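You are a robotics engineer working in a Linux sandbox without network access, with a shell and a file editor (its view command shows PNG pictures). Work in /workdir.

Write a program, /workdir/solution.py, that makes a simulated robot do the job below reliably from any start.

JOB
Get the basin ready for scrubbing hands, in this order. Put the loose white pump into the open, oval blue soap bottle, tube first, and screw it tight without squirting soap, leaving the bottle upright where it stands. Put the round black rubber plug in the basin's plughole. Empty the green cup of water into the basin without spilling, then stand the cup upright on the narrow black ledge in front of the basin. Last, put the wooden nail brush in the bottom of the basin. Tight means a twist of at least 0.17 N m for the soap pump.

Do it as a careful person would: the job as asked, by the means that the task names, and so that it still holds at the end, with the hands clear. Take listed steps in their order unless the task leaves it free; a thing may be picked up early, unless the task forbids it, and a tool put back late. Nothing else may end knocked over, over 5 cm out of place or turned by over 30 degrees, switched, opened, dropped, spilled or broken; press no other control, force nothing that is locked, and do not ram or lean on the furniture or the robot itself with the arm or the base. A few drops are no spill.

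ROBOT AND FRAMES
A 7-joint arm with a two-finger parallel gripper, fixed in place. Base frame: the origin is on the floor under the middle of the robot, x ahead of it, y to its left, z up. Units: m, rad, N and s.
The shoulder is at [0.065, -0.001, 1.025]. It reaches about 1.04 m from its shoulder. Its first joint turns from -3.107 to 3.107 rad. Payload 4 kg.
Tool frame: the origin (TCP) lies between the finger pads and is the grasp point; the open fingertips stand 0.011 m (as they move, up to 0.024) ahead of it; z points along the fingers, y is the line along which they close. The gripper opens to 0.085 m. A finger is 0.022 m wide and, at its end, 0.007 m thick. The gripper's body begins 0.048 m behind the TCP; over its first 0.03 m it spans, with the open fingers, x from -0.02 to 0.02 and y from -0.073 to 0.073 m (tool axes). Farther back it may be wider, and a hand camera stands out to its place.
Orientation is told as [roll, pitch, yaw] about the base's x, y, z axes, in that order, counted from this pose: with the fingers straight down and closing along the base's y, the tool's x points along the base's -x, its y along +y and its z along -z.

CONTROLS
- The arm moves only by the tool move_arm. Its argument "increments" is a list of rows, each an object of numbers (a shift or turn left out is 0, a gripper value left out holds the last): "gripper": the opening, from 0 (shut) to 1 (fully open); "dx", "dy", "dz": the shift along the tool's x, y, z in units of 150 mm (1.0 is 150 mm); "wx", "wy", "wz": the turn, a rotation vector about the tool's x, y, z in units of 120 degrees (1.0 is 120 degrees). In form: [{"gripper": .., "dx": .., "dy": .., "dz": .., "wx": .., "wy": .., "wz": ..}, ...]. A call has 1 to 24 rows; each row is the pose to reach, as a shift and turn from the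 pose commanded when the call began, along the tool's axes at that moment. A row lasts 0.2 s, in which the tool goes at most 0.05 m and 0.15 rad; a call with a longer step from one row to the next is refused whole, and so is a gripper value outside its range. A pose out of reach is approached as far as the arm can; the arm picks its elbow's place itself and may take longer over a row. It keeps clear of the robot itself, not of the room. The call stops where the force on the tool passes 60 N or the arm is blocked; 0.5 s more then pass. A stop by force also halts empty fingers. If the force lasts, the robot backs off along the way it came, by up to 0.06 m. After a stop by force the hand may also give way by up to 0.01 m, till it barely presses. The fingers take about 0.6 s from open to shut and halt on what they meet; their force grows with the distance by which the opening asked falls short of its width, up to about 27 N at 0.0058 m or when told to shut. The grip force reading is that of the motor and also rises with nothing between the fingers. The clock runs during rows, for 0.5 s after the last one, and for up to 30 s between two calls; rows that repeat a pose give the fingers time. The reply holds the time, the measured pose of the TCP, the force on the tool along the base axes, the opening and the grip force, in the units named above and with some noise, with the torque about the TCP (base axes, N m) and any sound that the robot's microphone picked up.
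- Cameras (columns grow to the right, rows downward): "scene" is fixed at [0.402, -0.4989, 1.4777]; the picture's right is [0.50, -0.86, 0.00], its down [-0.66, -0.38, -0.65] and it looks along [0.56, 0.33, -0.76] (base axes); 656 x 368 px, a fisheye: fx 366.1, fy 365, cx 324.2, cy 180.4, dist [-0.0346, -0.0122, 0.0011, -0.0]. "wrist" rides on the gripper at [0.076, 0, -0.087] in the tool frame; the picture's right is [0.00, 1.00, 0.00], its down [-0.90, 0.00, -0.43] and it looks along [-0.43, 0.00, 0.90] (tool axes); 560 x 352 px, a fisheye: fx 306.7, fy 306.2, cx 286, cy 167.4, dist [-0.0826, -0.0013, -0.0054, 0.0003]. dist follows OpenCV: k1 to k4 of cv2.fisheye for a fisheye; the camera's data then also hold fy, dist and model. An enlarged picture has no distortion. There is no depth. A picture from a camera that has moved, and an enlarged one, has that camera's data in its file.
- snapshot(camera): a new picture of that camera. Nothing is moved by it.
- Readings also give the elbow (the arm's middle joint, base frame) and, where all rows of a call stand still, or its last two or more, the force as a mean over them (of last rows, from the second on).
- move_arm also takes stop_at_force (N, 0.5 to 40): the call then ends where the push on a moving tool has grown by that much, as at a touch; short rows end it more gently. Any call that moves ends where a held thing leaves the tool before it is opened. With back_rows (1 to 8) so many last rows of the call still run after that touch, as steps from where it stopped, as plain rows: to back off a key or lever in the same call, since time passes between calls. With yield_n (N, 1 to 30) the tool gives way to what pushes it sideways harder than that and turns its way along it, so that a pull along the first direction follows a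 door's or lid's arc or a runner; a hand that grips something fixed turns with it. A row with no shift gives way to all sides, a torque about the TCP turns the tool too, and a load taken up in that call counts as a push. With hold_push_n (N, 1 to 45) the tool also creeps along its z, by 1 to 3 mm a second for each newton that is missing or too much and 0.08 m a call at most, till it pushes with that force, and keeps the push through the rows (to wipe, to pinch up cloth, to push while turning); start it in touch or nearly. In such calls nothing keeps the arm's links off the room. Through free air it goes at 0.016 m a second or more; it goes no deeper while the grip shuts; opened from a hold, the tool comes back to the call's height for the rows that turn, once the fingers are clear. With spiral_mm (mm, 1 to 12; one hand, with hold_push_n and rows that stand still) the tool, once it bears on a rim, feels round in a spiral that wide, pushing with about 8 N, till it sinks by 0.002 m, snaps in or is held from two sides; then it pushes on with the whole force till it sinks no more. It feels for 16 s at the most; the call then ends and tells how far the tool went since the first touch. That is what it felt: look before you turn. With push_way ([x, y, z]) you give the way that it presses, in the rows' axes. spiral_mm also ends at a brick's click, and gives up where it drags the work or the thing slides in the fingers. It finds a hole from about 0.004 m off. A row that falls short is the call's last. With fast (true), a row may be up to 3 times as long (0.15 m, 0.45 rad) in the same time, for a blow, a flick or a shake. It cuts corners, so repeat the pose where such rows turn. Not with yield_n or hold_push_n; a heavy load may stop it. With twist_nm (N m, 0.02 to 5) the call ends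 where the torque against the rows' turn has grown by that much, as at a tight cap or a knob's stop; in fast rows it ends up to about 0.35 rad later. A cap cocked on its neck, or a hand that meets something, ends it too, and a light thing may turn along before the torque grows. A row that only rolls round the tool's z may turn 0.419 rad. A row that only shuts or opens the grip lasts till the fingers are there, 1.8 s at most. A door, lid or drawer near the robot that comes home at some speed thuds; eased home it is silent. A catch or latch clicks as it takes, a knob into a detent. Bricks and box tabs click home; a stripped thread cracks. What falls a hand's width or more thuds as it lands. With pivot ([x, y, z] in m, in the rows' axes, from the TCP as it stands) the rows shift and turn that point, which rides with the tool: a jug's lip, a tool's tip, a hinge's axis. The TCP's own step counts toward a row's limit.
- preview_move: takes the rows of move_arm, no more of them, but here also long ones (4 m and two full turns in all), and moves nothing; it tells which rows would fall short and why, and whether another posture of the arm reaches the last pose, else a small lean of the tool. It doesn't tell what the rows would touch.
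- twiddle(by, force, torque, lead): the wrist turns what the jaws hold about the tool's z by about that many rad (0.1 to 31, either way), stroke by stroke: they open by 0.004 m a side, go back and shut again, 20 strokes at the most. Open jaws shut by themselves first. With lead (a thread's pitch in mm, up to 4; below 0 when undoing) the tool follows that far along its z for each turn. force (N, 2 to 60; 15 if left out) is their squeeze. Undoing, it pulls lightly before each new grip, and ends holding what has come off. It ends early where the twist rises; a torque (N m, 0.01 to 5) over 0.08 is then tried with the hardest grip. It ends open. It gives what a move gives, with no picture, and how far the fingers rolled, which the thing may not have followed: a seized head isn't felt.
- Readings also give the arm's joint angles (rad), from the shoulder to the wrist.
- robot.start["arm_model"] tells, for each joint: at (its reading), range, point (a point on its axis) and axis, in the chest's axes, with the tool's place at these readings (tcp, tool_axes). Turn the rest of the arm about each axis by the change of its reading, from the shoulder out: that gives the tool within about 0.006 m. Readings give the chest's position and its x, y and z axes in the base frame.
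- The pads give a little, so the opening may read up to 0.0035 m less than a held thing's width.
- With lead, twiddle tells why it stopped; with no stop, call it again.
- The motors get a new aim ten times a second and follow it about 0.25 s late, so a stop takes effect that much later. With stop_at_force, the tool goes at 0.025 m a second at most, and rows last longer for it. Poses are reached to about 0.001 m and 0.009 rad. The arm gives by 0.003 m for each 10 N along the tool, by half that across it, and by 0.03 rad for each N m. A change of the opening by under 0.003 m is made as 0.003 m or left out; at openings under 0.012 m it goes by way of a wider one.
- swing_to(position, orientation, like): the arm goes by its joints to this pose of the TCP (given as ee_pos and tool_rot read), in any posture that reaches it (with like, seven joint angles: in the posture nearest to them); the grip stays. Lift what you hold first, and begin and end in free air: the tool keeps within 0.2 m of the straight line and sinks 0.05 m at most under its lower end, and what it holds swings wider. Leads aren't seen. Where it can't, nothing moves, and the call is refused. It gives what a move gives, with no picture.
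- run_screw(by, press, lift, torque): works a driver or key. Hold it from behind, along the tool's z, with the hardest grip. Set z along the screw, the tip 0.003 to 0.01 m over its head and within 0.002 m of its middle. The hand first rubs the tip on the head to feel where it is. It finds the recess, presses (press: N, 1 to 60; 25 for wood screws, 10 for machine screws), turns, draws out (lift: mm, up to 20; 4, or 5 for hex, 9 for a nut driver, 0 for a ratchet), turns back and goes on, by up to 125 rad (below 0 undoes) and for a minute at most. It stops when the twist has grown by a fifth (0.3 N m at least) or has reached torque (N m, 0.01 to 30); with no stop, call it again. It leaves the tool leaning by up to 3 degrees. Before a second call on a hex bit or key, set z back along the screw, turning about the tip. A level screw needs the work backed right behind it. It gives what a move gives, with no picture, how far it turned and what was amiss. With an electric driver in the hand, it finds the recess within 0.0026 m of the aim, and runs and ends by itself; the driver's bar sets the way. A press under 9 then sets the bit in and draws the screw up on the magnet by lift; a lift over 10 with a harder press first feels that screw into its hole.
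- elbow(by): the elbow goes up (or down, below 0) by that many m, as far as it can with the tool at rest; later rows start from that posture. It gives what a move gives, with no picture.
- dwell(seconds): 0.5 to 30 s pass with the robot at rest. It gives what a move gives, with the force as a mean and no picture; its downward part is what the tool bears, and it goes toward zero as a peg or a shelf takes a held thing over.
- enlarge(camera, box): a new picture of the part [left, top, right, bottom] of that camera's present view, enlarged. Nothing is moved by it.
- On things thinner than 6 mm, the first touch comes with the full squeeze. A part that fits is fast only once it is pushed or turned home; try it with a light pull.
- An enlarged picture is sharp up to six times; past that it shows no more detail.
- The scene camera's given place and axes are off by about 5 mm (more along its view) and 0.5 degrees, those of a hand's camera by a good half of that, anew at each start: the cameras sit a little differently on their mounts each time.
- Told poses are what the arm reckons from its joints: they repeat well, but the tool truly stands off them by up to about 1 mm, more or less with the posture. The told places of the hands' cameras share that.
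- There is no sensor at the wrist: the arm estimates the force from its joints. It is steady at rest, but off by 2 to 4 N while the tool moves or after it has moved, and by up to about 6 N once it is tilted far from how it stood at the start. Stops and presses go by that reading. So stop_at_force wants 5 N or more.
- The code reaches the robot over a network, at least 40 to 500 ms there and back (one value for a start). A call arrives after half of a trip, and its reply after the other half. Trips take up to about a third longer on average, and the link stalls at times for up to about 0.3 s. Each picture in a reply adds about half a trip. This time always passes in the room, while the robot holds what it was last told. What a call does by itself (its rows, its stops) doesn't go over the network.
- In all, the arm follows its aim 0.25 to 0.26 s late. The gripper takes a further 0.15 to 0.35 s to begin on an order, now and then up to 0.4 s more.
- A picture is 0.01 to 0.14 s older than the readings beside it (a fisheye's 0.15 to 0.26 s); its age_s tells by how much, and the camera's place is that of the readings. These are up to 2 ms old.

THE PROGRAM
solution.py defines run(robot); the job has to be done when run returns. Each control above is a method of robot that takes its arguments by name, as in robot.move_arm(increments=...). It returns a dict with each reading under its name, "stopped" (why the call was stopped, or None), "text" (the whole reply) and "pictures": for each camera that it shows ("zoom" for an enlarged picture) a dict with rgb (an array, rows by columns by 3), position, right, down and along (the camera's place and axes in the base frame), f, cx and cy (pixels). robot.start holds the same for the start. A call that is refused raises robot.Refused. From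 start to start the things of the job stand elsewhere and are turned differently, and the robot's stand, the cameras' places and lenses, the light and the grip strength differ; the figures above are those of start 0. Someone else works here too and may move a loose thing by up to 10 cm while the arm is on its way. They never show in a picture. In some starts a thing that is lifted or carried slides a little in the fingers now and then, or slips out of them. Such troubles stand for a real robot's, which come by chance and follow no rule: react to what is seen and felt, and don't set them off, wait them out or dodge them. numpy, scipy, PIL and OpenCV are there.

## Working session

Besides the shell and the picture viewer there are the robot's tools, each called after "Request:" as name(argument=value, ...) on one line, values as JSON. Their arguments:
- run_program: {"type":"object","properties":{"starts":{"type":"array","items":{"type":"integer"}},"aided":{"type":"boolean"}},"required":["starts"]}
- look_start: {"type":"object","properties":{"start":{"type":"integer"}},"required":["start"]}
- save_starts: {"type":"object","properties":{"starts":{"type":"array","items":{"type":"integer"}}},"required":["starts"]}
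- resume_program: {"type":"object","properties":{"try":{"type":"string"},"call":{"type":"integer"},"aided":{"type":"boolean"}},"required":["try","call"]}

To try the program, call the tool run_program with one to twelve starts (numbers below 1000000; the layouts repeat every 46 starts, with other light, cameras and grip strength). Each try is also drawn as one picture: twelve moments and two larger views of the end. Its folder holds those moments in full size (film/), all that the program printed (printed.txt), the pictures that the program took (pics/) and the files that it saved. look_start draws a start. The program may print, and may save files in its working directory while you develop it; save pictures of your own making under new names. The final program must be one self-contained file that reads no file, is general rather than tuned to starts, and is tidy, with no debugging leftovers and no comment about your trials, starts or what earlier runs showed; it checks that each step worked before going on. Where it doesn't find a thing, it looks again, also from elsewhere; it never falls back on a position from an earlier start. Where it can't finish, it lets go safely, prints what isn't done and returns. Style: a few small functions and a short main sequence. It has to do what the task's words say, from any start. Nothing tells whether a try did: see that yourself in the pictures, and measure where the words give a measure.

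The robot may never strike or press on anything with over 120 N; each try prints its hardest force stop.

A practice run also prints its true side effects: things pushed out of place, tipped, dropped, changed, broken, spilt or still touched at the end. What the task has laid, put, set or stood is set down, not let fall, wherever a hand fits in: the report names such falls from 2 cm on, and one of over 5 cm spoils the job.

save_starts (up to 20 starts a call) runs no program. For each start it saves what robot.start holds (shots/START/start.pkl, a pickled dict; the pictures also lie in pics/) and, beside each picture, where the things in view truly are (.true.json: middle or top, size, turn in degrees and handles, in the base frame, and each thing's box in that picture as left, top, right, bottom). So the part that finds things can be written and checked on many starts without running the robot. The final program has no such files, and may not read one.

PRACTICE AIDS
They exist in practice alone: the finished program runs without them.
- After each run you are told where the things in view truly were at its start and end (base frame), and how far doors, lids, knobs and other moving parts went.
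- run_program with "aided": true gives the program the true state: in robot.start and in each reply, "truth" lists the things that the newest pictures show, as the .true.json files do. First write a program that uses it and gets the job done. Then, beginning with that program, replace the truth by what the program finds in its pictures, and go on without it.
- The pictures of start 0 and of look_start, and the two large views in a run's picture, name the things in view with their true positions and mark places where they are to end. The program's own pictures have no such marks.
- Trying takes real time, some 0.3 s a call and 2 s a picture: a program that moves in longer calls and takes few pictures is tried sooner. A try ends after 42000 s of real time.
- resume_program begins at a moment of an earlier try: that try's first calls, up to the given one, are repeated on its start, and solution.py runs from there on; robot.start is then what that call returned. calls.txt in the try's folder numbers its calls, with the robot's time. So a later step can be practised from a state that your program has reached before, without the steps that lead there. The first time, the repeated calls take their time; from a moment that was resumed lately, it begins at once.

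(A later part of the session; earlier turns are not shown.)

```bash
cd /workdir/dev && cat p3_cam.py; cat shim.py; cat mkres.py; cat xr.py; cat t60.py
```

```text
# ---------------------------------------------------------------- seeing

def oval(length, width, power=2.):
    round_ = np.exp(1j * np.linspace(0, 2 * np.pi, 96, endpoint=False))
    points = np.c_[round_.real, round_.imag]
    return np.sign(points) * np.abs(points) ** (2 / power) * [length, width]


def turned(*profile):
    """The outline of a thing that is round about x, from pairs of x and radius in mm."""
    side = np.array(profile) / 1000
    return np.vstack([side, side[::-1] * [1, -1]])


def rings(*radii):
    return [oval(radius, radius) for radius in radii]


Part = namedtuple('Part', 'outlines height tint')  # flat outlines, their height over the thing's foot, their colour
WHITE, DARK, ANY = (1.3, 1.3, 1.3, 0), (-1, -1, -1, 300), (0, 0, 0, 0)
BLUE, GREEN, WOOD = (-5, 0, 5, 0), (-7, 10, -3, -50), (8, 0, -8, 0)
COUNTER = np.array([(-.275, -.305), (.265, -.305), (.265, -.557), (.7, -.557), (.7, -.1), (.25, -.1), (.17, -.145),
                    (-.275, -.14)])
BASIN = Part([oval(.236, .174, 4)], RIM - TOP, WHITE)
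SHAPES = {  # the turn in degrees after which a thing looks the same, and its parts
    'washstand': (360, BASIN, Part([COUNTER], 0, DARK)),
    'basin': (180, BASIN),
    'plughole': (0, Part(rings(.0357, .0205), .003, ANY)),
    'bottle': (180, Part([oval(.042, .03)], .037, BLUE), Part([oval(.042, .028)], .037, BLUE)),
    'neck': (0, Part(rings(.0115, .0099), .122, ANY)),
    'pump': (360, Part([turned((-77, 10), (-69, 10), (-69, 6.3), (-59.5, 6.3), (-59.5, 3.8), (-50, 3.8), (-50, 7.5),
                               (-44, 7.5), (-44, 14.2), (-26, 14.2), (-26, 5.7), (-7, 5.7), (-1, 3), (7, 2.8),
                               (7, 2.1), (50, 2.1))], .0145, WHITE)),
    'spout': (360, Part([turned((-9.5, 7), (-8.5, 9.3), (-6.5, 10.3), (7, 10.7), (36.3, 3.7))], .158, WHITE)),
    'tube': (180, Part([turned((-10, 2.1), (10, 2.1))], 0, WHITE)),
    'plug': (0, Part(rings(.0232), .012, ANY)),
    'ring': (180, Part([oval(.0095, .0015, 4)], .034, WHITE)),
    'cup': (0, Part(rings(.037), .1, GREEN)),
    'brush': (180, Part([oval(.047, .018, 7)], .03, WOOD))}


def extent(part):
    return np.linalg.norm(np.vstack(part.outlines), axis=1).max()


def lattice(plane, reach, step):
    """Points on a pose's x-y plane, so many steps to either side along x and y."""
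    x, y = np.meshgrid(*(np.arange(-count, count + 1) * step for count in reach))
    return carry(plane, np.stack([x, y, 0 * x], -1))


def blur(image, sigma):
    return cv2.GaussianBlur(image, (0, 0), sigma)


def edges(image):
    """The direction of edges as the cosine and sine of twice its angle; near 1 in size on a clear edge."""
    down, right = np.gradient(blur(np.atleast_3d(image), .8).reshape(*image.shape[:2], -1), axis=(0, 1))
    field = ((right + 1j * down) ** 2).mean(-1)
    field /= np.sqrt(np.abs(field) * blur(np.abs(field), 2)) + .5
    return [field.real, field.imag]


def stencil(part, yaw, step):
    """A part's edges, and its inside less its surroundings, as filters for a picture with that step."""
    half = int(extent(part) / step) + 6
    body = np.zeros((8 * half + 4,) * 2, np.uint8)
    corners = [(outline @ turn(Z, yaw)[:2, :2].T / step + half) * 4 + 1.5 for outline in part.outlines]
    cv2.fillPoly(body, [np.round(points * 16).astype(np.int32) for points in corners], 255, shift=4)
    body = cv2.resize(body, None, fx=.25, fy=.25, interpolation=cv2.INTER_AREA).astype(np.float32) / 255
    down, right = np.gradient(body)
    border = (right + 1j * down) ** 2
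    border /= np.abs(border).sum()
    around = cv2.dilate(body, np.ones((9, 9))) - body
    return border.real, border.imag, body / body.sum() - around / around.sum()


def project(lens, pose, points):
    """Where a camera at a pose sees points."""
    seen = (points - place(pose)) @ pose[:3, :3]
    off = np.linalg.norm(seen[..., :2], axis=-1, keepdims=True) + 1e-12
    angle = np.minimum(np.arctan2(off, seen[..., 2:]), 1.3)
    fisheye = lens.get('model') == 'fisheye'
    radius = angle * np.polyval([*lens['dist'][::-1], 1], angle ** 2) if fisheye else np.tan(angle)
    return seen[..., :2] / off * radius * [lens['f'], lens.get('fy', lens['f'])] + [lens['cx'], lens['cy']]


class Picture:
    """A picture of the wrist camera, and where it was taken from."""

    def __init__(self, arm, data):
        self.data, self.rgb = data, data['rgb'].astype(np.float32)
        self.pose = arm.base @ frame(data['right'], data['down'], data['along'], data['position']) @ arm.mount
        self.free = np.ones(self.rgb.shape[:2], np.float32)
        balls = hand_balls(arm.width)[:20]
        for share in np.linspace(0, 1, 8):
            for ball in balls[:-4] * share + balls[4:] * (1 - share):
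                centre = carry(arm.pose, ball[None, :3])[0]
                radius = data['f'] * (ball[3] + .002) / np.linalg.norm(centre - place(self.pose))
                cv2.circle(self.free, project(data, self.pose, centre).astype(int).tolist(), int(radius), 0, -1)

    def lay_out(self, plane, reach, step):
        """The picture as it lies on a pose's x-y plane: its colours, and what of it is in view."""
        pixels = project(self.data, self.pose, lattice(plane, reach, step)).astype(np.float32)
        coarser = step * self.data['f'] / gap(plane, self.pose)
        rgb = cv2.remap(blur(self.rgb, coarser / 2.5), pixels, None, cv2.INTER_LINEAR, borderMode=cv2.BORDER_REPLICATE)
        return rgb, cv2.remap(self.free, pixels, None, cv2.INTER_NEAREST)


def tint(rgb, colour):
    return np.clip((rgb @ np.float32(colour[:3]) + colour[3]) / (rgb.sum(-1) + 150), 0, 1)


def match(picture, part, guess, reach, yaws, step):
    """How well a part fits (1 at best), for each yaw and each place within reach of a guess."""
    margin = int(extent(part) / step) + 7
    rgb, free = picture.lay_out(guess @ shift(z=part.height), reach + margin, step)
    layers = [layer * free for layer in (*edges(rgb), tint(rgb, part.tint))]
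    marks = [sum(cv2.filter2D(layer, -1, kernel) for layer, kernel in zip(layers, stencil(part, yaw, step)))
             for yaw in yaws]
    return np.array(marks)[:, margin:-margin, margin:-margin] / (1 + any(part.tint))


def find(picture, name, guess, reach, sweep=180, finest=.0004, allowed=None):
    """Search for a thing round a guess, from coarse to fine; gives how well it fits and its pose."""
    symmetry, *parts = SHAPES[name]
    step, spin = extent(parts[0]) / 24, 6 * DEG
    reach, turns = np.ceil(np.broadcast_to(reach, 2) / step), min(sweep, symmetry // 2) // 6
    while True:
        yaws = np.arange(-turns, turns + 1) * spin
        marks = np.mean([match(picture, part, guess, reach, yaws, step) for part in parts], axis=0)
        points = lattice(guess, reach, step)
        if allowed:
            marks -= ~allowed(points[..., 0], points[..., 1], yaw_of(guess) + yaws[:, None, None])
        best = np.unravel_index(marks.argmax(), marks.shape)
        guess = shift(*points[best[1:]] - place(guess)) @ guess @ turn(Z, yaws[best[0]])
        if step < 1.4 * max(finest, gap(guess @ shift(z=parts[0].height), picture.pose) / picture.data['f']):
            return marks[best], guess
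        step, spin, reach, turns = step / 2, spin / 2, np.minimum(2 * reach, 4), min(turns, 3)


# ---------------------------------------------------------------- looking

CAMERA = shift(.076, 0, -.087) @ turn(Z, 90 * DEG) @ turn(X, -25.5 * DEG)
ON_COUNTER = shift(z=TOP)
SURVEYS = [(.17, -.3, 90), (.4, -.33, 150), (-.14, -.24, 100), (.3, -.25, 30)]  # x, y, heading
SURE = {'bottle': .33, 'pump': .45, 'plug': .37, 'cup': .35, 'brush': .36,  # the least fit that counts as seen
        'plughole': .3, 'neck': .6, 'spout': .45, 'ring': .42}
SURE_FROM_AFAR = {**SURE, 'plug': .88, 'brush': .45}


def snap(arm):
    return Picture(arm, arm.robot.snapshot(camera='wrist')['pictures']['wrist'])


def zoom(arm, point, radius):
    """An enlarged picture of what lies within a radius of a point."""
    lens, camera = arm.robot.start['pictures']['wrist'], arm.pose @ CAMERA
    size = np.array(lens['rgb'].shape[1::-1])
    middle = np.clip(project(lens, camera, point), 20, size - 20)
    half = lens['f'] * np.arctan2(radius, np.linalg.norm(point - place(camera)))
    box = np.r_[np.maximum(middle - half, 0), np.minimum(middle + half, size)]
    return Picture(arm, arm.robot.enlarge(camera='wrist', box=box.astype(int).tolist())['pictures']['zoom'])


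def go_over(cell, point, distance, heading=None, radius=0., tilt=0, opening=OPEN):
    """Bring the camera over a point, as straight as the room allows and with the basin out of the way."""
    options = np.array(list(product((0, .06), headings(15), np.array([0, -15, 15, -30, 30]) * DEG)))
    cameras = np.array([shift(*point) @ pointing(way, tilt * DEG + slant) @ shift(z=-distance - more) @ turn(Z, np.pi / 2)
                        for more, way, slant in options])
    views, shares = cameras @ np.linalg.inv(CAMERA), np.linspace(.1, 1, 12)[:, None]
    sights = point + shares[..., None] * (place(cameras) - point)
    hidden = (basin_distance(sights) < radius * (1 - shares)).any(0)
    turning = cell.effort(views) / 5 if heading is None else np.abs(wrap(options[:, 1] - heading)) / 2
    costs = turning + 2 * hidden + np.abs(options) @ [8, 0, 3]
    cell.travel(cell.choose(views[:, None], costs, width=OPEN, load=hand_balls(0))[0])  # fingers open or shut
    cell.arm.grip(opening)


def look_at(cell, name, guess, heading=None):
    """Look for a thing from above a guess; gives its pose, or None, and the picture."""
    size = extent(SHAPES[name][1])
    point = place(guess) + Z * BULK.get(name, [0])[-1]
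    go_over(cell, point, .21, heading, size)
    picture = zoom(cell.arm, point, size + .03)
    mark, pose = find(picture, name, shift(*place(guess)), .03, finest=.0002)
    return (pose if mark > SURE[name] else None), picture


def on_counter(x, y, _):
    return (x > -.27) & (x < .57) & (y > np.where(x > .25, -.56, -.32)) & (y < np.where(x > .2, -.06, -.13))


def in_basin(x, y, _):
    return (np.abs(x) < .17) & (np.abs(y) < .12)


def survey(cell, names, first=0):
    """Note roughly where things are, looking from one place after another and at last into the basin."""
    for x, y, heading in [*np.roll(SURVEYS, -first, axis=0), (0, -.04, 90)]:
        go_over(cell, np.array([x, y, TOP]), .45, heading * DEG, tilt=-10, opening=0)
        picture = snap(cell.arm)
        middle, allowed, sure = ((shift(.15, -.31, TOP), on_counter, SURE_FROM_AFAR) if y < -.2 else
                                 (shift(z=BASIN_FLOOR + .002), in_basin, SURE))
        fits = {name: find(picture, name, middle, (.42, .25), finest=.002, allowed=allowed) for name in names}
        seen = {name: pose for name, (mark, pose) in fits.items() if mark > sure[name]}
        cell.things.update(seen)
        names = [name for name in names if name not in seen]
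        if not names:
            break


def toppled(picture, brush):
    """The brush's pose unless it stands on its bristles: on its side (bristles towards -y) less wood shows,
    on its back the wood is speckled."""
    rgb, _ = picture.lay_out(brush @ shift(z=.032), (60, 90), .0005)
    wood, light = tint(rgb, WOOD).mean(1), rgb.sum(-1)
    first, last = np.flatnonzero(wood >= (wood.max() + wood.min()) / 2)[[0, -1]]
    if last - first > 60:
        speckle = np.abs(blur(light, .8) - blur(light, 2.5)) / (blur(light, 2.5) + 30)
        return brush if np.percentile(speckle[70:111], 80) > .04 else None
    grain = np.abs(np.diff(light)).mean(1)
    flipped = grain[last:last + 20].sum() > grain[first - 20:first].sum()
    return brush @ shift(y=((first + last) / 2 - 90) * .0005) @ turn(Z, np.pi * flipped) @ shift(y=-.007)


def orient(picture, name, pose):
    """Turn a thing's pose by a telling detail: the plug's ring, the bristles of a toppled brush."""
    if name == 'plug':
        return find(picture, 'ring', pose, 0)[1]
    on_side = toppled(picture, pose) if name == 'brush' else None
    return pose if on_side is None else on_side


def locate(cell, name, detail=None):
    """Note exactly where a thing is, by itself or by a detail, searching if need be; gives the picture of it."""
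    for first in range(3):
        for _ in range(2 if name in cell.things else 0):
            guess = cell.things[name]
            pose, picture = look_at(cell, detail or name, guess)
            if pose is None:
                break
            cell.things[name] = orient(picture, name, pose)
            if gap(cell.things[name], guess) < .012:
                return picture
        survey(cell, [name], first)
    raise Trouble(f'the {detail or name} is nowhere to be seen')


def before_robot(x, y, yaw):
    """Whether a basin at that place in the base frame would have the robot in front of it."""
    return np.hypot(x + .65 * np.sin(yaw), y - .65 * np.cos(yaw)) < .35


def raise_elbow(cell):
    """Bring an arm that leans sideways upright, with the hand about where it is but away from the wall."""
    arm = cell.arm
    if abs(arm.joints[2]) > .5:
        arm.read(arm.robot.elbow(by=.15))
        poses = np.array([at_least(arm.pose, x) @ turn(Z, roll) for x in (-.05, .1) for roll in headings(20)])
        cell.travel(cell.choose(poses[:, None], costs=np.abs(arm.postures(poses)[0][:, 6] - arm.joints[6]) / 5)[0])


def find_washstand(cell):
    """Set the frame roughly, and find the plughole."""
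    arm = cell.arm
    for camera in ('wrist', 'scene', 'wrist', 'wrist'):
        arm.set_frame(arm.base)
        picture = Picture(arm, arm.robot.snapshot(camera=camera)['pictures'][camera])
        mark, pose = find(picture, 'washstand', ON_COUNTER, 1, finest=.004, allowed=before_robot)
        if mark > .15:
            arm.set_frame(shift(z=-TOP) @ pose)
            raise_elbow(cell)
            hole, _ = look_at(cell, 'plughole', shift(z=BASIN_FLOOR - .004))
            if hole is not None:
                return hole
        elif camera == 'scene':
            arm.move(shift(*(place(arm.pose) - arm.pivots[1]) * [-.2, -.2, 0]) @ arm.pose @ turn(Z, 60 * DEG), stop_at_force=12)
    raise Trouble('the basin is nowhere to be seen')


def calibrate(cell, hole):
    """Correct the camera's place by the plughole's size and by how it seems to move as the hand goes round it."""
    terms, seen = [], []
    for heading in (0, 90, 180):
        pose, picture = look_at(cell, 'plughole', hole, heading * DEG)
        require(pose is not None, 'the plughole is not seen clearly')
        fits = [find(picture, 'plughole', shift(z=rise) @ pose, .003, finest=.0002) for rise in np.linspace(-.011, .011, 23)]
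        seen.extend(place(max(fits, key=lambda fit: fit[0])[1]) - place(hole))
        terms.extend(np.c_[X, Y, -picture.pose[:3, :3]])
    x, y, *error = np.linalg.lstsq(terms, seen, rcond=None)[0]
    cell.arm.mount = cell.arm.mount @ shift(*error)
    return shift(x, y) @ hole


def get_bearings(cell):
    hole = calibrate(cell, find_washstand(cell))
    go_over(cell, np.array([0, -.05, RIM]), .36, 90 * DEG, tilt=10)
    mark, basin = find(snap(cell.arm), 'basin', ON_COUNTER, .06, sweep=12, finest=.001)
    require(mark > .35, 'the basin is not seen clearly')
    origin = shift(z=-TOP) @ basin
    cell.arm.set_frame(origin)
    cell.things['plughole'] = np.linalg.inv(origin) @ hole


# ---- dev shim
import traceback,sys,pickle,time
np.set_printoptions(precision=4,suppress=True,linewidth=250)
_log=open('log.txt','w',buffering=1)
def log(*a): print(*a,file=_log)
TRUE={}; CELL=[]; KEEP=[]; FINDS=[]
NAMES={'blue soap bottle':'bottle','soap pump':'pump','rubber basin plug':'plug','plastic cup':'cup','nail brush':'brush','plughole':'plughole','white basin':'basin','soap pump head':'head'}
def note(r):
    tr=r.get('truth') or []
    if isinstance(tr,dict): tr=tr.get('things',[])
    for t in tr:
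        if t['name'] in NAMES: TRUE[NAMES[t['name']]]=dict(t,t=r.get('t'))
    return r
def stack(skip=()):
    f=sys._getframe(2); names=[]
    while f and f.f_code.co_name not in('run','attempt') and len(names)<6: names.append(f.f_code.co_name); f=f.f_back
    return '<'.join(n for n in names if n not in('send','move','<genexpr>','<listcomp>'))[:26]
_read=Arm.read
SKIP=('t','ee_pos','tool_rot','wrist_force','moment','gripper_width','gripper_force','joint angles','elbow','chest position','chest axes',"joints allow a turn about the tool's z of",'mean force','truth','stops so far')
def read(self,r):
    out=_read(self,r)
    extra=[l[:130] for l in r.get('text','').split('\n') if l.split(':')[0] not in SKIP and l]
    log('m',stack(),r['t'],place(self.pose),'q',self.joints.round(1),'F',self.force.round(0),'w',self.width,r['gripper_force'],extra or '')
    return out
Arm.read=read
def true_pose(cell,name):
    t=TRUE[{'spout':'pump','neck':'bottle','ring':'plug','back':'brush','washstand':'basin'}.get(name,name)]; P=cell.arm.base@shift(*t.get('centre',t.get('top')))@turn(Z,t.get('yaw',0)*DEG)
    if name=='spout': P=P@turn(Z,-90*DEG)
    if name=='pump':
        h=place(cell.arm.base@shift(*TRUE['head']['centre']))-place(P); a=yaw_of(P)+np.pi/2
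        if np.cos(a)*h[0]+np.sin(a)*h[1]>0: a+=np.pi
        P=shift(*place(P))@turn(Z,a)@shift(-.0125)
    return P,t
_find=find
def find(picture,name,guess,reach,*a,**k):
    t0=time.time(); m,P=_find(picture,name,guess,reach,*a,**k); e=''
    try:
        T,t=true_pose(CELL[0],name); sym=SHAPES[name][0]*DEG
        e='err %s %.0f  z %.3f tilt %s @%s'%(((place(P)-place(T))[:2]*1000).round(1),wrap(yaw_of(P)-yaw_of(T),sym)/DEG if sym else 0,T[2,3],t.get('tilt'),t['t'])
    except KeyError: T=None
    if 'calibrate' not in stack() or 'look_at' in stack():
        if not FINDS or FINDS[-1]['id']!=id(picture) or not np.allclose(FINDS[-1]['pose'],picture.pose):
            FINDS.append(dict(id=id(picture),data=dict(picture.data,rgb=cv2.imencode('.jpg',picture.data['rgb'],[1,97,cv2.IMWRITE_JPEG_SAMPLING_FACTOR,cv2.IMWRITE_JPEG_SAMPLING_FACTOR_444])[1]),pose=picture.pose,free=cv2.imencode('.png',picture.free.astype(np.uint8))[1],finds=[],where=stack()))
        FINDS[-1]['finds'].append(dict(name=name,guess=guess,reach=reach,mark=m,found=P,true=T))
    if 'calibrate' not in stack() or 'look_at' in stack(): log('  f',stack(),name,'%.2f'%m,place(P)[:2],'%.0f'%(yaw_of(P)/DEG),'off %.1f'%(gap(P,guess)*1000),e,'%.1fs'%(time.time()-t0))
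    return m,P
def zz(cell,name,hold):
    arm=cell.arm; P=arm.pose@hold; note(arm.robot.snapshot(camera='wrist')); rec=dict(name=name,hold=hold,tool=arm.pose,width=arm.width,base=arm.base,mount=arm.mount,true=dict(TRUE),things=dict(cell.things))
    rec['wrist']=LAST['pictures']['wrist']
    KEEP.append(rec); t=TRUE.get(name)
    if t:
        c=P@{'pump':shift(.0125,0,.0145),'plug':shift(z=.019),'cup':shift(z=.05),'brush':shift(z=.017)}[name]
        d=(place(arm.base@shift(*t['centre']))-place(c))*1000; ax=c[:3,0] if name=='pump' else c[:3,2]
        log('  H',name,'in tool',(d@arm.pose[:3,:3]).round(1),'world',d.round(1),'tilt',t.get('tilt'),'expected %.0f'%np.degrees(np.arccos(min(1,abs(ax[2])))),'@',t['t'],LAST.get('t'))
def zz_slide(before,now,lying):
    KEEP.append(dict(name='slide',pics=[dict(data=p.data,pose=p.pose) for p in before+now],lying=lying,true=dict(TRUE)))
def zz_neck(picture,front):
    KEEP.append(dict(name='neck',data=picture.data,pose=picture.pose,front=front,true=dict(TRUE)))
    t=tint(picture.lay_out(front,(30,8),.0005)[0],BLUE).mean(0)
    log('  N',(t[::4]*10).astype(int),'%.2f'%t[28:33].mean(),'true z',TRUE.get('pump',{}).get('centre'),TRUE.get('pump',{}).get('tilt'))
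LAST={}
class Spy:
    def __init__(s,r): s.r=r; s.start=r.start; s.Refused=r.Refused
    def __getattr__(s,k):
        def call(**kw):
            try: r=getattr(s.r,k)(**kw)
            except s.Refused as e:
                log('!! refused',k,str(e)[:400],{a:np.round(b,3) for a,b in kw.items() if a!='increments'}); raise
            if k in('snapshot','enlarge'): note(r); LAST.clear(); LAST.update(r)
            return r
        return call
_init=Cell.__init__
def init(self,robot): _init(self,robot); CELL[:]=[self]
Cell.__init__=init
_require=require
def require(c,why):
    if not c: log('!!',why,stack())
    _require(c,why)
_attempt=attempt
def attempt(cell,step,loose):
    log('=====',step.__name__,place(cell.arm.mount)*1000); return _attempt(cell,step,loose)
_run=run
def run(robot):
    note(robot.start)
    try: _run(Spy(robot))
    except Exception as e: log('FAILED',traceback.format_exc()); print('FAILED',repr(e))
    pickle.dump(KEEP,open('keep.pkl','wb')); pickle.dump(FINDS,open('finds.pkl','wb'))
# mkres.py run_dir name first_step : state as kept when `name` was first gripped
import pickle,sys,base64,zlib,numpy as np
d,name,step=sys.argv[1:4]
k=[r for r in pickle.load(open(f'/workdir/runs/{d}/keep.pkl','rb')) if r['name']==name][0]
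s=pickle.load(open('/workdir/shots/%d/start.pkl'%(int(d.split('start')[1])%46),'rb'))
lens={a:b for a,b in k['wrist'].items() if a in('f','fy','cx','cy','dist','model')}
st=dict(base=k['base'].tolist(),mount=k['mount'].tolist(),things={n:p.tolist() for n,p in k['things'].items()},model=s['arm_model'],lens=lens)
open('xr.py','w').write(f'''
array=np.array; ST={st!r}
STEPS=STEPS[{step}:]
_spy=Spy.__init__
def spy(s,r):
    _spy(s,r); s.start=dict(r.start,arm_model=ST['model'],pictures=dict(wrist=dict(ST['lens'],rgb=np.zeros((352,560,3)))))
Spy.__init__=spy
def init(self,robot):
    _init(self,robot); CELL[:]=[self]; self.arm.set_frame(np.linalg.inv(ST['base'])); self.arm.mount=np.array(ST['mount']); self.things.update({{n:np.array(p) for n,p in ST['things'].items()}})
Cell.__init__=init
''')

array=np.array; ST={'base': [[0.7071067811865476, -0.7071067811865475, 0.0, 0.06882550293445609], [0.7071067811865475, 0.7071067811865476, 0.0, -0.716392265582282], [0.0, 0.0, 1.0, 0.0], [0.0, 0.0, 0.0, 1.0]], 'mount': [[1.0, 0.0, 0.0, 0.0010620963584842325], [0.0, 1.0, 0.0, 0.00032531738134199703], [0.0, 0.0, 1.0, -0.005666209662538281], [0.0, 0.0, 0.0, 1.0]], 'things': {'plughole': [[1.0, 0.0, 0.0, 0.0022232315692282626], [0.0, 1.0, 0.0, -0.005828745529514342], [0.0, 0.0, 1.0, 0.772], [0.0, 0.0, 0.0, 1.0]], 'bottle': [[0.9930684569549262, 0.11753739745783748, 0.0, 0.01386347933413615], [-0.11753739745783746, 0.9930684569549262, 0.0, -0.2447951516243497], [0.0, 0.0, 1.0, 0.744], [0.0, 0.0, 0.0, 1.0]], 'spout': [[0.346117057077493, 0.9381913359224839, 0.0, 0.01386347933413615], [-0.9381913359224839, 0.34611705707749296, 0.0, -0.2447951516243497], [0.0, 0.0, 1.0, 0.744], [0.0, 0.0, 0.0, 1.0]], 'plug': [[1.0, 0.0, 0.0, 0.0022232315692282626], [0.0, 1.0, 0.0, -0.005828745529514342], [0.0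, 0.0, 1.0, 0.772], [0.0, 0.0, 0.0, 1.0]], 'cup': [[1.0, 0.0, 0.0, 0.19930167816007352], [0.0, 1.0, 0.0, -0.24379777596739055], [0.0, 0.0, 1.0, 0.744], [0.0, 0.0, 0.0, 1.0]]}, 'model': {'at': [1.12626, 0.19897, 0.04939, 1.38806, -0.0103, 1.55509, 2.06333], 'range': [[-3.05433, 3.05433], [-2.19911, 2.19911], [-3.05433, 3.05433], [0.03491, 2.53073], [-3.05433, 3.05433], [-2.04204, 2.04204], [-3.05433, 3.05433]], 'point': [[0.06, 0.0, -0.1284], [0.0649, -0.0023, 0.0], [0.0885, 0.0325, 0.2062], [0.1008, 0.0731, 0.4124], [0.1938, 0.2596, 0.409], [0.2438, 0.353, 0.4073], [0.2435, 0.3531, 0.2399]], 'axis': [[0.0, 0.0, 1.0], [-0.9028, 0.43, 0.0], [-0.085, -0.1785, -0.9803], [-0.8809, 0.4733, -0.0098], [-0.4734, -0.8807, 0.016], [-0.8808, 0.4734, 0.0006], [0.0007, 0.0, 1.0]], 'slides': [False, False, False, False, False, False, False], 'tcp': [0.2434, 0.3531, 0.0978], 'tool_axes': [[-1.0, 0.0007, 0.0007], [0.0007, 1.0, 0.0], [-0.0007, 0.0, -1.0]]}, 'lens': {'f': 306.7, 'cx': 286.0, 'cy': 167.4, 'fy': 306.2, 'dist': array([-0.0826, -0.0013, -0.0054,  0.0003]), 'model': 'fisheye'}}
STEPS=STEPS[5:]
_spy=Spy.__init__
def spy(s,r):
    _spy(s,r); s.start=dict(r.start,arm_model=ST['model'],pictures=dict(wrist=dict(ST['lens'],rgb=np.zeros((352,560,3)))))
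Spy.__init__=spy
def init(self,robot):
    _init(self,robot); CELL[:]=[self]; self.arm.set_frame(np.linalg.inv(ST['base'])); self.arm.mount=np.array(ST['mount']); self.things.update({n:np.array(p) for n,p in ST['things'].items()})
Cell.__init__=init
import sys; A=sys.argv[1:]; sys.argv=sys.argv[:1]
exec(open('mock.py').read().split("if __name__")[0])
seen={}
for layout in range(46):
    r=Mock(layout); c=r.cell=Cell(r); b=truth(layout)['white basin']; c.arm.set_frame(shift(*b['centre'][:2])@turn(Z,b['yaw']*DEG))
    key=tuple((c.arm.pivots[1][:2]/.03).round().astype(int))+(round(b['yaw']),)
    seen.setdefault(key,(layout,c))
print(len(seen))
rests=[shift(y=.0155) @ turn(X, roll * DEG) @ shift(0, .017, -.004) for roll in eval(A[0])]
G=brush_grasps(float(A[2]),[0],eval(A[1]))
for key,(layout,c) in sorted(seen.items()):
    c.things={'plughole':shift(.003,-.006,.772),'plug':shift(.003,-.006,.772),'bottle':shift(.013,-.25,TOP),'spout':shift(.013,-.25,TOP),'cup':shift(.17,-.245,TOP)}
    out=''
    for way in np.array([20, 0, -25, -50, 160, 180, 205, 230]) * DEG:
        for side in (90,-90):
            c.things['brush']=shift(.07 * np.cos(way), .06 * np.sin(way) - .006, BASIN_FLOOR + .005) @ turn(Z, way + side * DEG)
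            g=plan_grasp(c,'brush',*G,.052,[lambda hold: brush_paths(hold,rests,.03)])
            out+=' --' if g is None else ' %2d'%np.degrees(np.arcsin(abs(g[2,1])))
        out+=' |'
    print(layout,c.arm.pivots[1][:2].round(2),key[2],out,flush=True)
```

```bash
cd /workdir && ls runs | tail -30; ls runs/073_start239; cat runs/073_start239/printed.txt; grep -rl -i "tipped" runs/*/*.txt | head -20; cat dev/l.sh; cat dev/rep.py; cat dev/mk.sh
```

```text
059_start228
059_start229
059_start230
059_start231
059_start232
059_start233
064_start232
064_start329
064_start330
064_start342
064_start357
064_start359
065_start232
065_start233
065_start234
065_start235
065_start236
065_start237
065_start238
065_start239
065_start330
065_start357
066_start232
067_start232
068_start236
069_start236
070_start236
071_start239
072_start232
073_start239
calls.txt
film
film.png
finds.pkl
keep.pkl
log.txt
pics
printed.txt
solution.py
put_brush: the brush cannot be gripped
put_brush: there is no clear way
#!/bin/bash
# usage: l.sh width grep-pattern [dirs]
cd /workdir; w=${1:-200}; p=${2:-.}; shift; shift; ds="$@"; [ -z "$ds" ] && { n=$(ls -d runs/* | tail -1 | cut -c6-8); ds=$(ls -d runs/${n}_*); }
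for d in $ds; do echo "## $d"; grep -E "$p" $d/log.txt | sed 's/array(//g; s/; the commanded pose now.*//; s/\[ */[/g; s/  */ /g; s/\([[ -]\)0\./\1./g; s/ @None//; s/ tilt None//; s/ [.0-9]*s$//' | cut -c1-$w; done; date
import sys,re,glob
for d in sorted(glob.glob('/workdir/runs/'+sys.argv[1]+'*')):
    L=open(d+'/log.txt').read().split('\n')
    n=lambda p: sum(bool(re.search(p,l)) for l in L)
    dabs=[ '%.1f'%((float(re.search(r'\[([^\]]*)\]',a).group(1).split()[2])-.008-float(re.search(r'\[([^\]]*)\]',b).group(1).split()[2]))*1000) for a,b in zip(L,L[1:]) if b.startswith('m touch<seat_plug')]
    print(d[14:],'rounds',n('^  N '),'plug',dabs,'strokes',n('^m let_go<twist'),'refused',n('refused'),'slide',[l[4:] for l in L if l.startswith('  P')][-1:],[l[3:70] for l in L if l.startswith('!!') and 'refused' not in l or 'FAILED' in l])
#!/bin/bash
cd /workdir/dev; export OMP_NUM_THREADS=1
python3 mock.py $1 'range(23)' "$2" > m0.txt 2>&1 & python3 mock.py $1 'range(23,46)' "$2" > m1.txt 2>&1; wait; cut -c1-230 m0.txt m1.txt
```

```bash
cd /workdir && grep -h -i "tilt" runs/073_start239/log.txt | grep "^  H" | head -40; dev/l.sh 170 '!!|=====|^  H|^  f.*brush' runs/073_start239 | head -80; cat dev/mock.py
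```

```text
  H brush in tool [-0.6 -0.6 -0.9] world [0.1 0.7 1. ] tilt 90 expected 0 @ None None
  H brush in tool [-0.4 -0.9  0. ] world [ 0.7  0.7 -0.1] tilt 102 expected 12 @ None None
  H brush in tool [-1.2 -0.1 -1. ] world [0.  0.9 1.3] tilt 102 expected 12 @ None None
  H brush in tool [ 5.2 -9.1 -0.4] world [-9.9 -1.7  3. ] tilt 89 expected 0 @ None None
  H brush in tool [ 3.4 -9.5  0.7] world [-9.3 -2.6  3.1] tilt 101 expected 12 @ None None
  H brush in tool [ 4.  -9.   0.1] world [-8.9 -2.   3.8] tilt 101 expected 12 @ None None
  H brush in tool [0.7 2.5 0.2] world [1.5 2.  0. ] tilt 80 expected 0 @ None None
  H brush in tool [-0.7  2.   2.7] world [ 3.2  1.2 -0.1] tilt 32 expected 52 @ None None
  H brush in tool [0.9 2.  1.1] world [1.4 1.7 1.1] tilt 32 expected 52 @ None None
  H brush in tool [-1.4 -2.4  6. ] world [ 3.1  1.4 -5.7] tilt 76 expected 52 @ None None
  H brush in tool [-7.2 16.7 29.5] world [31.9 12.3 -5.4] tilt 76 expected 52 @ None None
  H brush in tool [ 1.6 -0.3 -5.8] world [-0.3 -0.   6. ] tilt 90 expected 0 @ None None
  H brush in tool [ 1.1 -0.2 -5.7] world [-1.  -1.   5.6] tilt 79 expected 12 @ None None
  H brush in tool [ 1.2  0.6 -6.1] world [-0.4 -0.6  6.2] tilt 79 expected 11 @ None None
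  H brush in tool [ 0.2  0.1 -1. ] world [ 0.2 -0.2  1. ] tilt 94 expected 0 @ None None
  H brush in tool [-0.1  1.5  3.6] world [-1.3  0.5 -3.7] tilt 45 expected 52 @ None None
  H brush in tool [0.1 1.3 3. ] world [-1.   0.6 -3.1] tilt 45 expected 52 @ None None
  H brush in tool [-2.3 -3.1 14. ] world [-11.8   2.9  -7.9] tilt 93 expected 52 @ None None
  H brush in tool [ -2.6 -23.8  34.7] world [-38.6  14.9  -8.3] tilt 93 expected 52 @ None None
  H brush in tool [1.1 0.9 0.6] world [1.3 0.8 0. ] tilt 91 expected 0 @ None None
  H brush in tool [-0.5  0.3  1.8] world [-1.3 -0.2 -1.3] tilt 39 expected 52 @ None None
  H brush in tool [0.2 0.2 0.6] world [-0.4  0.3 -0.4] tilt 39 expected 52 @ None None
  H brush in tool [-1.  -1.9  2.6] world [-3.2 -1.  -0.2] tilt 48 expected 52 @ None None
  H brush in tool [-12.  -14.3  24.1] world [-27.8 -11.3  -5.4] tilt 75 expected 52 @ None None
  H brush in tool [-0.5  0.5 -1. ] world [-0.7 -0.2  1. ] tilt 79 expected 0 @ None None
  H brush in tool [ 0.2  0.9 -0.4] world [-0.3 -0.4  0.9] tilt 30 expected 52 @ None None
  H brush in tool [ 0.1  0.5 -0.4] world [-0.1 -0.3  0.6] tilt 31 expected 52 @ None None
  H brush in tool [-0.2 -2.8 -1.4] world [ 2.9  0.9 -0.9] tilt 22 expected 52 @ None None
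  H brush in tool [ 5.5 13.6 16.9] world [-20.5  -8.5  -3.2] tilt 4 expected 52 @ None None
## runs/073_start239
===== put_brush [1.0621 .3253 -5.6662]
 f survey brush .65 [-.1768 -.2158] -42 off 340.1 err [13.9 3.5] -2 z .762 tilt 90
 f look_at<locate<take<move_b brush .46 [-.1904 -.22 ] -40 off 14.3 err [.3 -.7] -0 z .762 tilt 90
 f look_at<locate<take<move_b brush .47 [-.1904 -.2197] -40 off .8 err [.3 -.4] -0 z .762 tilt 90
 f still_there<close_in<take< brush .50 [-.1818 -.2251] -40 off 10.1 err [8.9 -5.8] -0 z .762 tilt 90
 f still_there<close_in<take< brush .51 [-.1794 -.2284] -40 off 14.0 err [11.3 -9.1] -0 z .762 tilt 90
 f still_there<close_in<take< brush .49 [-.1787 -.2291] -40 off 15.0 err [12. -9.8] -0 z .762 tilt 90
 H brush in tool [-.6 -.6 -.9] world [.1 .7 1. ] tilt 90 expected 0 @ None None
 H brush in tool [-.4 -.9 . ] world [.7 .7 -.1] tilt 102 expected 12 @ None None
 H brush in tool [-1.2 -.1 -1. ] world [. .9 1.3] tilt 102 expected 12 @ None None
 f look_at<locate<put_brush brush .48 [.0634 .0108] -68 off 3.9 err [-1.2 .3] -0 z .799 tilt 86
 f look_at<locate<take<move_b brush .49 [.0634 .011 ] -68 off .7 err [-1.2 .5] -0 z .799 tilt 86
 f still_there<close_in<take< brush .58 [.0738 .0033] -68 off 12.6 err [9.2 -7.2] -0 z .799 tilt 86
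 f still_there<close_in<take< brush .50 [.0758 .0009] -65 off 15.7 err [11.2 -9.6] 3 z .799 tilt 86
 f still_there<close_in<take< brush .50 [.0768 -.0042] -68 off 20.0 err [12.2 -14.7] -0 z .799 tilt 86
 f look_at<locate<take<move_b brush .51 [.0632 .0109] -68 off 1.0 err [-1.4 .4] -0 z .799 tilt 86
 f still_there<close_in<take< brush .56 [.0747 .0004] -68 off 15.3 err [10.1 -10.1] -0 z .799 tilt 86
 f still_there<close_in<take< brush .55 [.078 -.0026] -68 off 19.7 err [13.4 -13.1] -0 z .799 tilt 86
 f look_at<locate<take<move_b brush .51 [.0633 .0107] -68 off .8 err [-1.3 .2] -0 z .799 tilt 86
 f still_there<close_in<take< brush .54 [.0737 .0029] -68 off 12.6 err [9.1 -7.6] -0 z .799 tilt 86
 f still_there<close_in<take< brush .55 [.0781 -.0028] -68 off 19.7 err [13.5 -13.4] -0 z .799 tilt 86
 f look_at<locate<take<move_b brush .51 [.0635 .011 ] -68 off .5 err [-1.1 .4] -0 z .799 tilt 86
 f survey brush .38 [-.1848 -.1416] -6 off 374.8 err [-237.4 -150. ] 64 z .797 tilt 76
 f survey brush .34 [.2523 -.3501] -90 off 109.8 err [199.7 -358.5] -20 z .797 tilt 76
 f survey brush .35 [.1219 -.1376] 6 off 174.7 err [69.4 -146. ] 76 z .797 tilt 76
 f survey brush .37 [.0858 -.1416] 6 off 180.2 err [33.3 -150. ] 76 z .797 tilt 76
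 f survey brush .67 [.0501 .01 ] -72 off 51.1 err [-2.4 1.6] -2 z .797 tilt 76
 f look_at<locate<take<move_b brush .60 [.0528 .0093] -70 off 2.8 err [.2 .9] 0 z .797 tilt 76
 f still_there<close_in<take< brush .58 [.0624 .0129] -70 off 12.0 err [9.9 4.5] 0 z .797 tilt 76
 f still_there<close_in<take< brush .59 [.053 .0094] -70 off 2.0 err [.5 1. ] 0 z .797 tilt 76
 f still_there<close_in<take< brush .52 [.053 .0094] -70 off 2.0 err [.5 1. ] 0 z .797 tilt 76
 H brush in tool [5.2 -9.1 -.4] world [-9.9 -1.7 3. ] tilt 89 expected 0 @ None None
 H brush in tool [3.4 -9.5 .7] world [-9.3 -2.6 3.1] tilt 101 expected 12 @ None None
 H brush in tool [4. -9. .1] world [-8.9 -2. 3.8] tilt 101 expected 12 @ None None
 f look_at<locate<put_brush brush .51 [.0556 .0094] -52 off 10.2 err [2.3 1.8] 1 z .797 tilt 76
 f look_at<locate<put_brush brush .54 [.0538 .0088] -52 off 1.1 err [.6 1.1] 1 z .797 tilt 76
 f look_at<locate<take<move_b brush .53 [.0538 .0088] -52 off 1.8 err [.6 1.2] 1 z .797 tilt 76
 f still_there<close_in<take< brush .66 [.0532 .0084] -52 off 1.0 err [-. .7] 1 z .797 tilt 76
 f still_there<close_in<take< brush .60 [.0526 .0092] -52 off 1.4 err [-.6 1.5] 1 z .797 tilt 76
 f still_there<close_in<take< brush .56 [.0524 .0078] -52 off .0 err [-.8 .1] 1 z .797 tilt 76
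 H brush in tool [.7 2.5 .2] world [1.5 2. . ] tilt 80 expected 0 @ None None
 H brush in tool [-.7 2. 2.7] world [3.2 1.2 -.1] tilt 32 expected 52 @ None None
 H brush in tool [.9 2. 1.1] world [1.4 1.7 1.1] tilt 32 expected 52 @ None None
 H brush in tool [-1.4 -2.4 6. ] world [3.1 1.4 -5.7] tilt 76 expected 52 @ None None
 H brush in tool [-7.2 16.7 29.5] world [31.9 12.3 -5.4] tilt 76 expected 52 @ None None
 f survey brush .41 [-.1908 -.1416] -6 off 380.2 err [-273.8 -162. ] 74 z .799 tilt 76
 f survey brush .34 [.2523 -.3501] -90 off 109.8 err [169.3 -370.5] -10 z .799 tilt 76
 f survey brush .35 [.1219 -.1376] 6 off 174.7 err [39. -158.] 86 z .799 tilt 76
 f survey brush .36 [.1199 -.1356] 12 off 177.0 err [37. -156.] -88 z .799 tilt 76
 f survey brush .72 [.0802 .0221] -78 off 83.2 err [-2.8 1.6] 2 z .799 tilt 76
 f look_at<locate<take<move_b brush .54 [.0836 .0207] -80 off 3.6 err [.6 .3] -0 z .799 tilt 76
 f still_there<close_in<take< brush .75 [.0828 .0206] -80 off 1.0 err [-.1 .2] -0 z .799 tilt 76
 f still_there<close_in<take< brush .66 [.0828 .0209] -80 off 1.1 err [-.2 .5] -0 z .799 tilt 76
 f still_there<close_in<take< brush .56 [.0878 .0214] -89 off 6.0 err [4.8 1. ] -9 z .799 tilt 76
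 H brush in tool [1.6 -.3 -5.8] world [-.3 -. 6. ] tilt 90 expected 0 @ None None
 H brush in tool [1.1 -.2 -5.7] world [-1. -1. 5.6] tilt 79 expected 12 @ None None
 H brush in tool [1.2 .6 -6.1] world [-.4 -.6 6.2] tilt 79 expected 11 @ None None
 f look_at<locate<put_brush brush .51 [-.0628 -.0299] -65 off 1.5 err [.6 -.2] -0 z .799 tilt 93
 f look_at<locate<take<move_b brush .52 [-.0628 -.0299] -64 off .8 err [.6 -.1] 1 z .799 tilt 93
 f still_there<close_in<take< brush .58 [-.0613 -.0314] -64 off 2.0 err [2.1 -1.6] 1 z .799 tilt 93
 f still_there<close_in<take< brush .60 [-.0613 -.0314] -64 off 2.0 err [2.1 -1.6] 1 z .799 tilt 93
 f still_there<close_in<take< brush .62 [-.0617 -.0305] -64 off 1.0 err [1.7 -.7] 1 z .799 tilt 93
 H brush in tool [.2 .1 -1. ] world [.2 -.2 1. ] tilt 94 expected 0 @ None None
 H brush in tool [-.1 1.5 3.6] world [-1.3 .5 -3.7] tilt 45 expected 52 @ None None
 H brush in tool [.1 1.3 3. ] world [-1. .6 -3.1] tilt 45 expected 52 @ None None
 H brush in tool [-2.3 -3.1 14. ] world [-11.8 2.9 -7.9] tilt 93 expected 52 @ None None
 H brush in tool [-2.6 -23.8 34.7] world [-38.6 14.9 -8.3] tilt 93 expected 52 @ None None
 f look_at<locate<put_brush brush .48 [.0393 -.0213] 65 off 2.4 err [.2 .7] 0 z .798 tilt 93
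 f look_at<locate<take<move_b brush .48 [.039 -.0223] 65 off 1.1 err [-.2 -.3] 0 z .798 tilt 93
 f still_there<close_in<take< brush .61 [.0385 -.0221] 65 off .0 err [-.6 -.1] 0 z .798 tilt 93
 f still_there<close_in<take< brush .62 [.039 -.0234] 65 off 1.4 err [-.1 -1.4] 0 z .798 tilt 93
 f still_there<close_in<take< brush .57 [.0394 -.0225] 65 off 1.0 err [.3 -.5] 0 z .798 tilt 93
 H brush in tool [1.1 .9 .6] world [1.3 .8 . ] tilt 91 expected 0 @ None None
 H brush in tool [-.5 .3 1.8] world [-1.3 -.2 -1.3] tilt 39 expected 52 @ None None
 H brush in tool [.2 .2 .6] world [-.4 .3 -.4] tilt 39 expected 52 @ None None
 H brush in tool [-1. -1.9 2.6] world [-3.2 -1. -.2] tilt 48 expected 52 @ None None
 H brush in tool [-12. -14.3 24.1] world [-27.8 -11.3 -5.4] tilt 75 expected 52 @ None None
 f look_at<locate<put_brush brush .56 [-.0786 -.037 ] -57 off 12.0 err [-1. -.1] 0 z .799 tilt 75
 f look_at<locate<put_brush brush .58 [-.0778 -.0364] -56 off 1.5 err [-.2 .5] 1 z .799 tilt 75
# kinematic stand-in for the robot: plans the whole job with perfect sight
import pickle,sys,time,traceback
src=''.join(open('/workdir/dev/'+f).read() for f in('p1_arm.py','p2_plan.py','p3_cam.py','p4_task.py'))
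exec(compile(src,'sol','exec'))
np.set_printoptions(precision=3,suppress=True,linewidth=200)
from tab import truth
NAMES={'blue soap bottle':'bottle','rubber basin plug':'plug','plastic cup':'cup','nail brush':'brush'}
W={}; IGN=[]; NOTES=[]; V='-v' in sys.argv
def zz(*a): pass
zz_slide=log=zz
def where():
    f=sys._getframe(2); n=[]
    while f and f.f_code.co_name not in('attempt','<module>','job') and len(n)<7: n.append(f.f_code.co_name); f=f.f_back
    return '<'.join(x for x in n if x not in('send','move','<genexpr>','move_arm','swing_to'))
class Mock:
    class Refused(Exception): pass
    def __init__(s,layout):
        s.start=pickle.load(open(f'/workdir/shots/{layout}/start.pkl','rb')); s.k=Arm(s); s.q=s.k.joints.copy(); s.w=.085; s.t=0; s.low=(1,''); s.j3=0; s.calls=0
    def pose(s): return s.k.forward(s.q[None])[0][0]
    def reply(s,stopped=None):
        P=s.pose(); s.calls+=1
        if V: print('   ',where()[:40],place(s.cell.arm.base@P),s.q.round(1))
        return {'joint angles':s.q.tolist(),'gripper_width':s.w,'tool_rot':Rotation.from_matrix((P@FINGERS_DOWN)[:3,:3]).as_euler('xyz'),'ee_pos':place(P),'wrist_force':[0,0,20],'stopped':stopped}
    def ik(s,T,q):
        lo,hi=s.k.limits.T
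        for _ in range(30):
            P,pv,sh=(a[0] for a in s.k.forward(q[None]))
            e=np.r_[place(T)-place(P),Rotation.from_matrix(T[:3,:3]@P[:3,:3].T).as_rotvec()]
            if np.abs(e).max()<1e-5: break
            J=np.vstack([np.cross(sh,place(P)-pv).T,sh.T])
            for _ in range(3):
                d=J.T@np.linalg.solve(J@J.T+1e-4*np.eye(6),e); d*=min(1,.2/np.abs(d).max()); bad=(q+d<lo)|(q+d>hi)
                if not bad.any(): break
                J[:,bad]=0
            q=np.clip(q+d,lo,hi)
        return q
    def watch(s,qs):
        c=s.cell; qs=np.array(qs); P=c.arm.base@s.k.forward(qs)[0]; w=where()
        ign=['neck','spout']+IGN+[n for n in c.things if gap(c.things[n],P[-1])<.2 and ('take<' in w or 'let_go' in w or 'twist' in w)]
        near=any(x in w for x in('seat_','set_down','let_go')) or not any(x in w for x in('travel','free_hand'))
        r=c.room(P,qs,width=s.w,ignore=ign,load=c.load[:0] if near else None)
        if r.min()<s.low[0]: s.low=(r.min(),w)
        if np.abs(qs[-1,2])>abs(s.j3) and abs(qs[-1,1])>.15: s.j3=qs[-1,2]; s.j3w=w
    def move_arm(s,increments,**o):
        P0=s.pose(); qs=[]
        for r in increments:
            if 'gripper' in r:
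                s.w=r['gripper']*OPEN; w=where()
                if s.w==0: s.w=.021 if 'twist' in w else {'pump':.028,'plug':.004,'cup':.07,'brush':.039}[W['last']] if 'take<' in w and 'locate' not in w or 'free_hand' in w and len(s.cell.load) else 0
                return s.reply()
            T=P0@shift(*[r[k]*.15 for k in('dx','dy','dz')])@turn(np.array([r[k] for k in('wx','wy','wz')]),120*DEG)
            s.q=s.ik(T,s.q); qs.append(s.q)
        if gap(T,s.pose())>.003 or angle_between(T,s.pose())>.03: NOTES.append('SHORT %.3f %.2f %s'%(gap(T,s.pose()),angle_between(T,s.pose()),where()))
        s.watch(qs); s.t+=.2*len(increments)+1; return s.reply()
    def swing_to(s,position,orientation,like):
        r,p,y=orientation; T=shift(*position)@turn(Z,y)@turn(Y,p)@turn(X,r)@FINGERS_DOWN
        q=s.ik(T,np.array(like)); s.watch(np.linspace(s.q,q,20)); s.t+=1+1.5*np.abs(q-s.q).max(); s.q=q; return s.reply()
    def dwell(s,seconds): pass
    def elbow(s,by):
        T=s.pose()
        for _ in range(60):
            q=s.q.copy(); q[1]*=.95; q=s.ik(T,q)
            if abs(q[6])>2.9 or abs(s.q[1])<.2: break
            s.q=q
        return s.reply()
class Pic:
    def lay_out(s,*a): return np.ones((3,3,3))*[1,3,1],None
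snap=lambda arm:Pic(); zoom=lambda *a:Pic(); slide=lambda *a:np.eye(4)
def find(p,name,guess,reach,sweep=180,finest=0,allowed=None):
    if name in('ring','tube','plughole'): return 1,guess
    if name in('pump','plug','cup','brush') and 'look_at' in where(): W['last']=name
    P=W[name]; return (1,P) if allowed or gap(P,guess)<.04 else (0,guess)
toppled=lambda p,b: b if W['top'] else None
def touch(arm,rim): arm.move(shift(z=-.006)@rim); return .006
neck_covered=lambda cell:True
def set_down(arm,force=9):
    if W['last']!='plug': arm.move(shift(z=-.016)@arm.pose)
_let_go=let_go
def let_go(cell,*a,**k):
    if len(cell.load):
        P=cell.arm.pose@W['hold']; W[W['last']]=shift(*P[:3,3])@turn(Z,yaw_of(P))
        if W['last']=='brush': W['top']=max(0,W['top']-1)
        if W['last']=='pump': W['spout']=W['neck']@turn(Z,yaw_of(cell.arm.pose)+np.pi/2); W['turns']=0
    _let_go(cell,*a,**k)
_take=take
def take(*a): W['hold']=_take(*a); return W['hold']
_twist=twist_head
def twist_head(cell,angle,force):
    _twist(cell,angle,force); W['spout']=W['spout']@turn(Z,-angle)
    free=min(angle,max(0,540*DEG-W['turns'])) if force else 0; W['turns']+=free; W['bottle']=W['bottle']@turn(Z,free-angle)
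def job(layout,seed,steps):
    rng=np.random.default_rng([layout,seed]); r=Mock(layout); c=r.cell=Cell(r); T=truth(layout); b=T['white basin']
    c.arm.set_frame(shift(*b['centre'][:2])@turn(Z,b['yaw']*DEG)); W.clear(); NOTES.clear(); home={}
    for k,n in NAMES.items():
        W[n]=c.arm.base@shift(*T[k]['centre'][:2],TOP)@turn(Z,T[k]['yaw']*DEG) if k in T else shift(*{'brush':(-.17,-.22),'cup':(.42,-.3),'plug':(.2,-.25),'bottle':(0,0)}[n],TOP)
    W['bottle']=W['neck']=shift(.013,-.25,TOP)@turn(Z,-6*DEG); W['pump']=shift(.056,-.227,TOP)@turn(Z,161*DEG)@shift(-.0125); c.things['plughole']=shift(.003,-.006,.772)
    for n in ('plug','cup','brush') if seed else ():
        for _ in range(200):
            P=shift(*(turn(Z,rng.uniform(0,7))[:2,0]*rng.uniform(.03,.1)))@W[n]@turn(Z,rng.uniform(-.5,.5))
            pts=carry(P,np.c_[oval(*BULK[n][:2],4 if n=='brush' else 2),np.full(96,BULK[n][3])]); c.things.update({k:W[k] for k in('bottle','pump','plug','cup','brush') if k!=n})
            if c.clearance(pts,[n]).min()>.01 and ((pts[:,1]>np.where(pts[:,0]>.265,-.557,-.305))&(pts[:,1]<np.where(pts[:,0]>.25,-.07,-.11))).all(): W[n]=P; break
    c.things={'plughole':c.things['plughole']}; home={n:place(W[n])[:2].round(2).tolist()+[int(yaw_of(W[n])/DEG)] for n in('plug','cup','brush')}
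    r.q=c.arm.postures((shift(0,-.124,1.11)@pointing(np.pi/2,.6))[None])[0][0]; c.arm.read(r.reply()); out=[]
    W['spout']=W['neck']; W['turns']=0; W['top']=2*(seed>=100)
    if seed>=100: W['brush']=W['brush']@turn(Z,np.pi*(seed%2))
    if 3 not in steps: c.things['plug']=c.things['plughole']
    if 4 not in steps and 3 not in steps: c.things['cup']=shift(.19,-.245,TOP)
    if 1 not in steps: c.things['bottle']=c.things['spout']=W['spout']=W['neck']; W['turns']=0
    for i in steps:
        step,loose,_=STEPS[i]; r.low=(1,''); r.j3=0
        try:
            if loose: survey(c,loose)
            step(c)
        except Trouble as e:
            n={3:'plug',4:'cup',5:'brush'}.get(i)
            out.append('%s FAIL %s [%s] %s'%(step.__name__,e,'<'.join(f.name for f in traceback.extract_tb(e.__traceback__)[-2:0:-1]),home.get(n,''))); c.load=c.load[:0]
            r.q=c.arm.postures((shift(0,-.124,1.11)@pointing(np.pi/2,.6))[None])[0][0]; c.arm.read(r.reply())
        if r.low[0]<-.002: out.append('%s ROOM %.3f %s'%(step.__name__,*r.low))
        if r.j3>.8 or r.j3<-1.6: out.append('J3 %.1f %s'%(r.j3,r.j3w))
    return out+NOTES[:2],r.t
if __name__=='__main__':
    a=[x for x in sys.argv[1:] if x!='-v']; steps=list(map(int,a[0])); bad=n=0; ts=[]
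    for seed in eval(a[2]):
        for layout in eval(a[1]):
            out,t=job(layout,seed,steps); n+=1; bad+=bool(out); ts.append(t)
            if out: print(layout,seed,' | '.join(out),flush=True)
    print(bad,'of',n,'time %.0f'%np.mean(ts))
```

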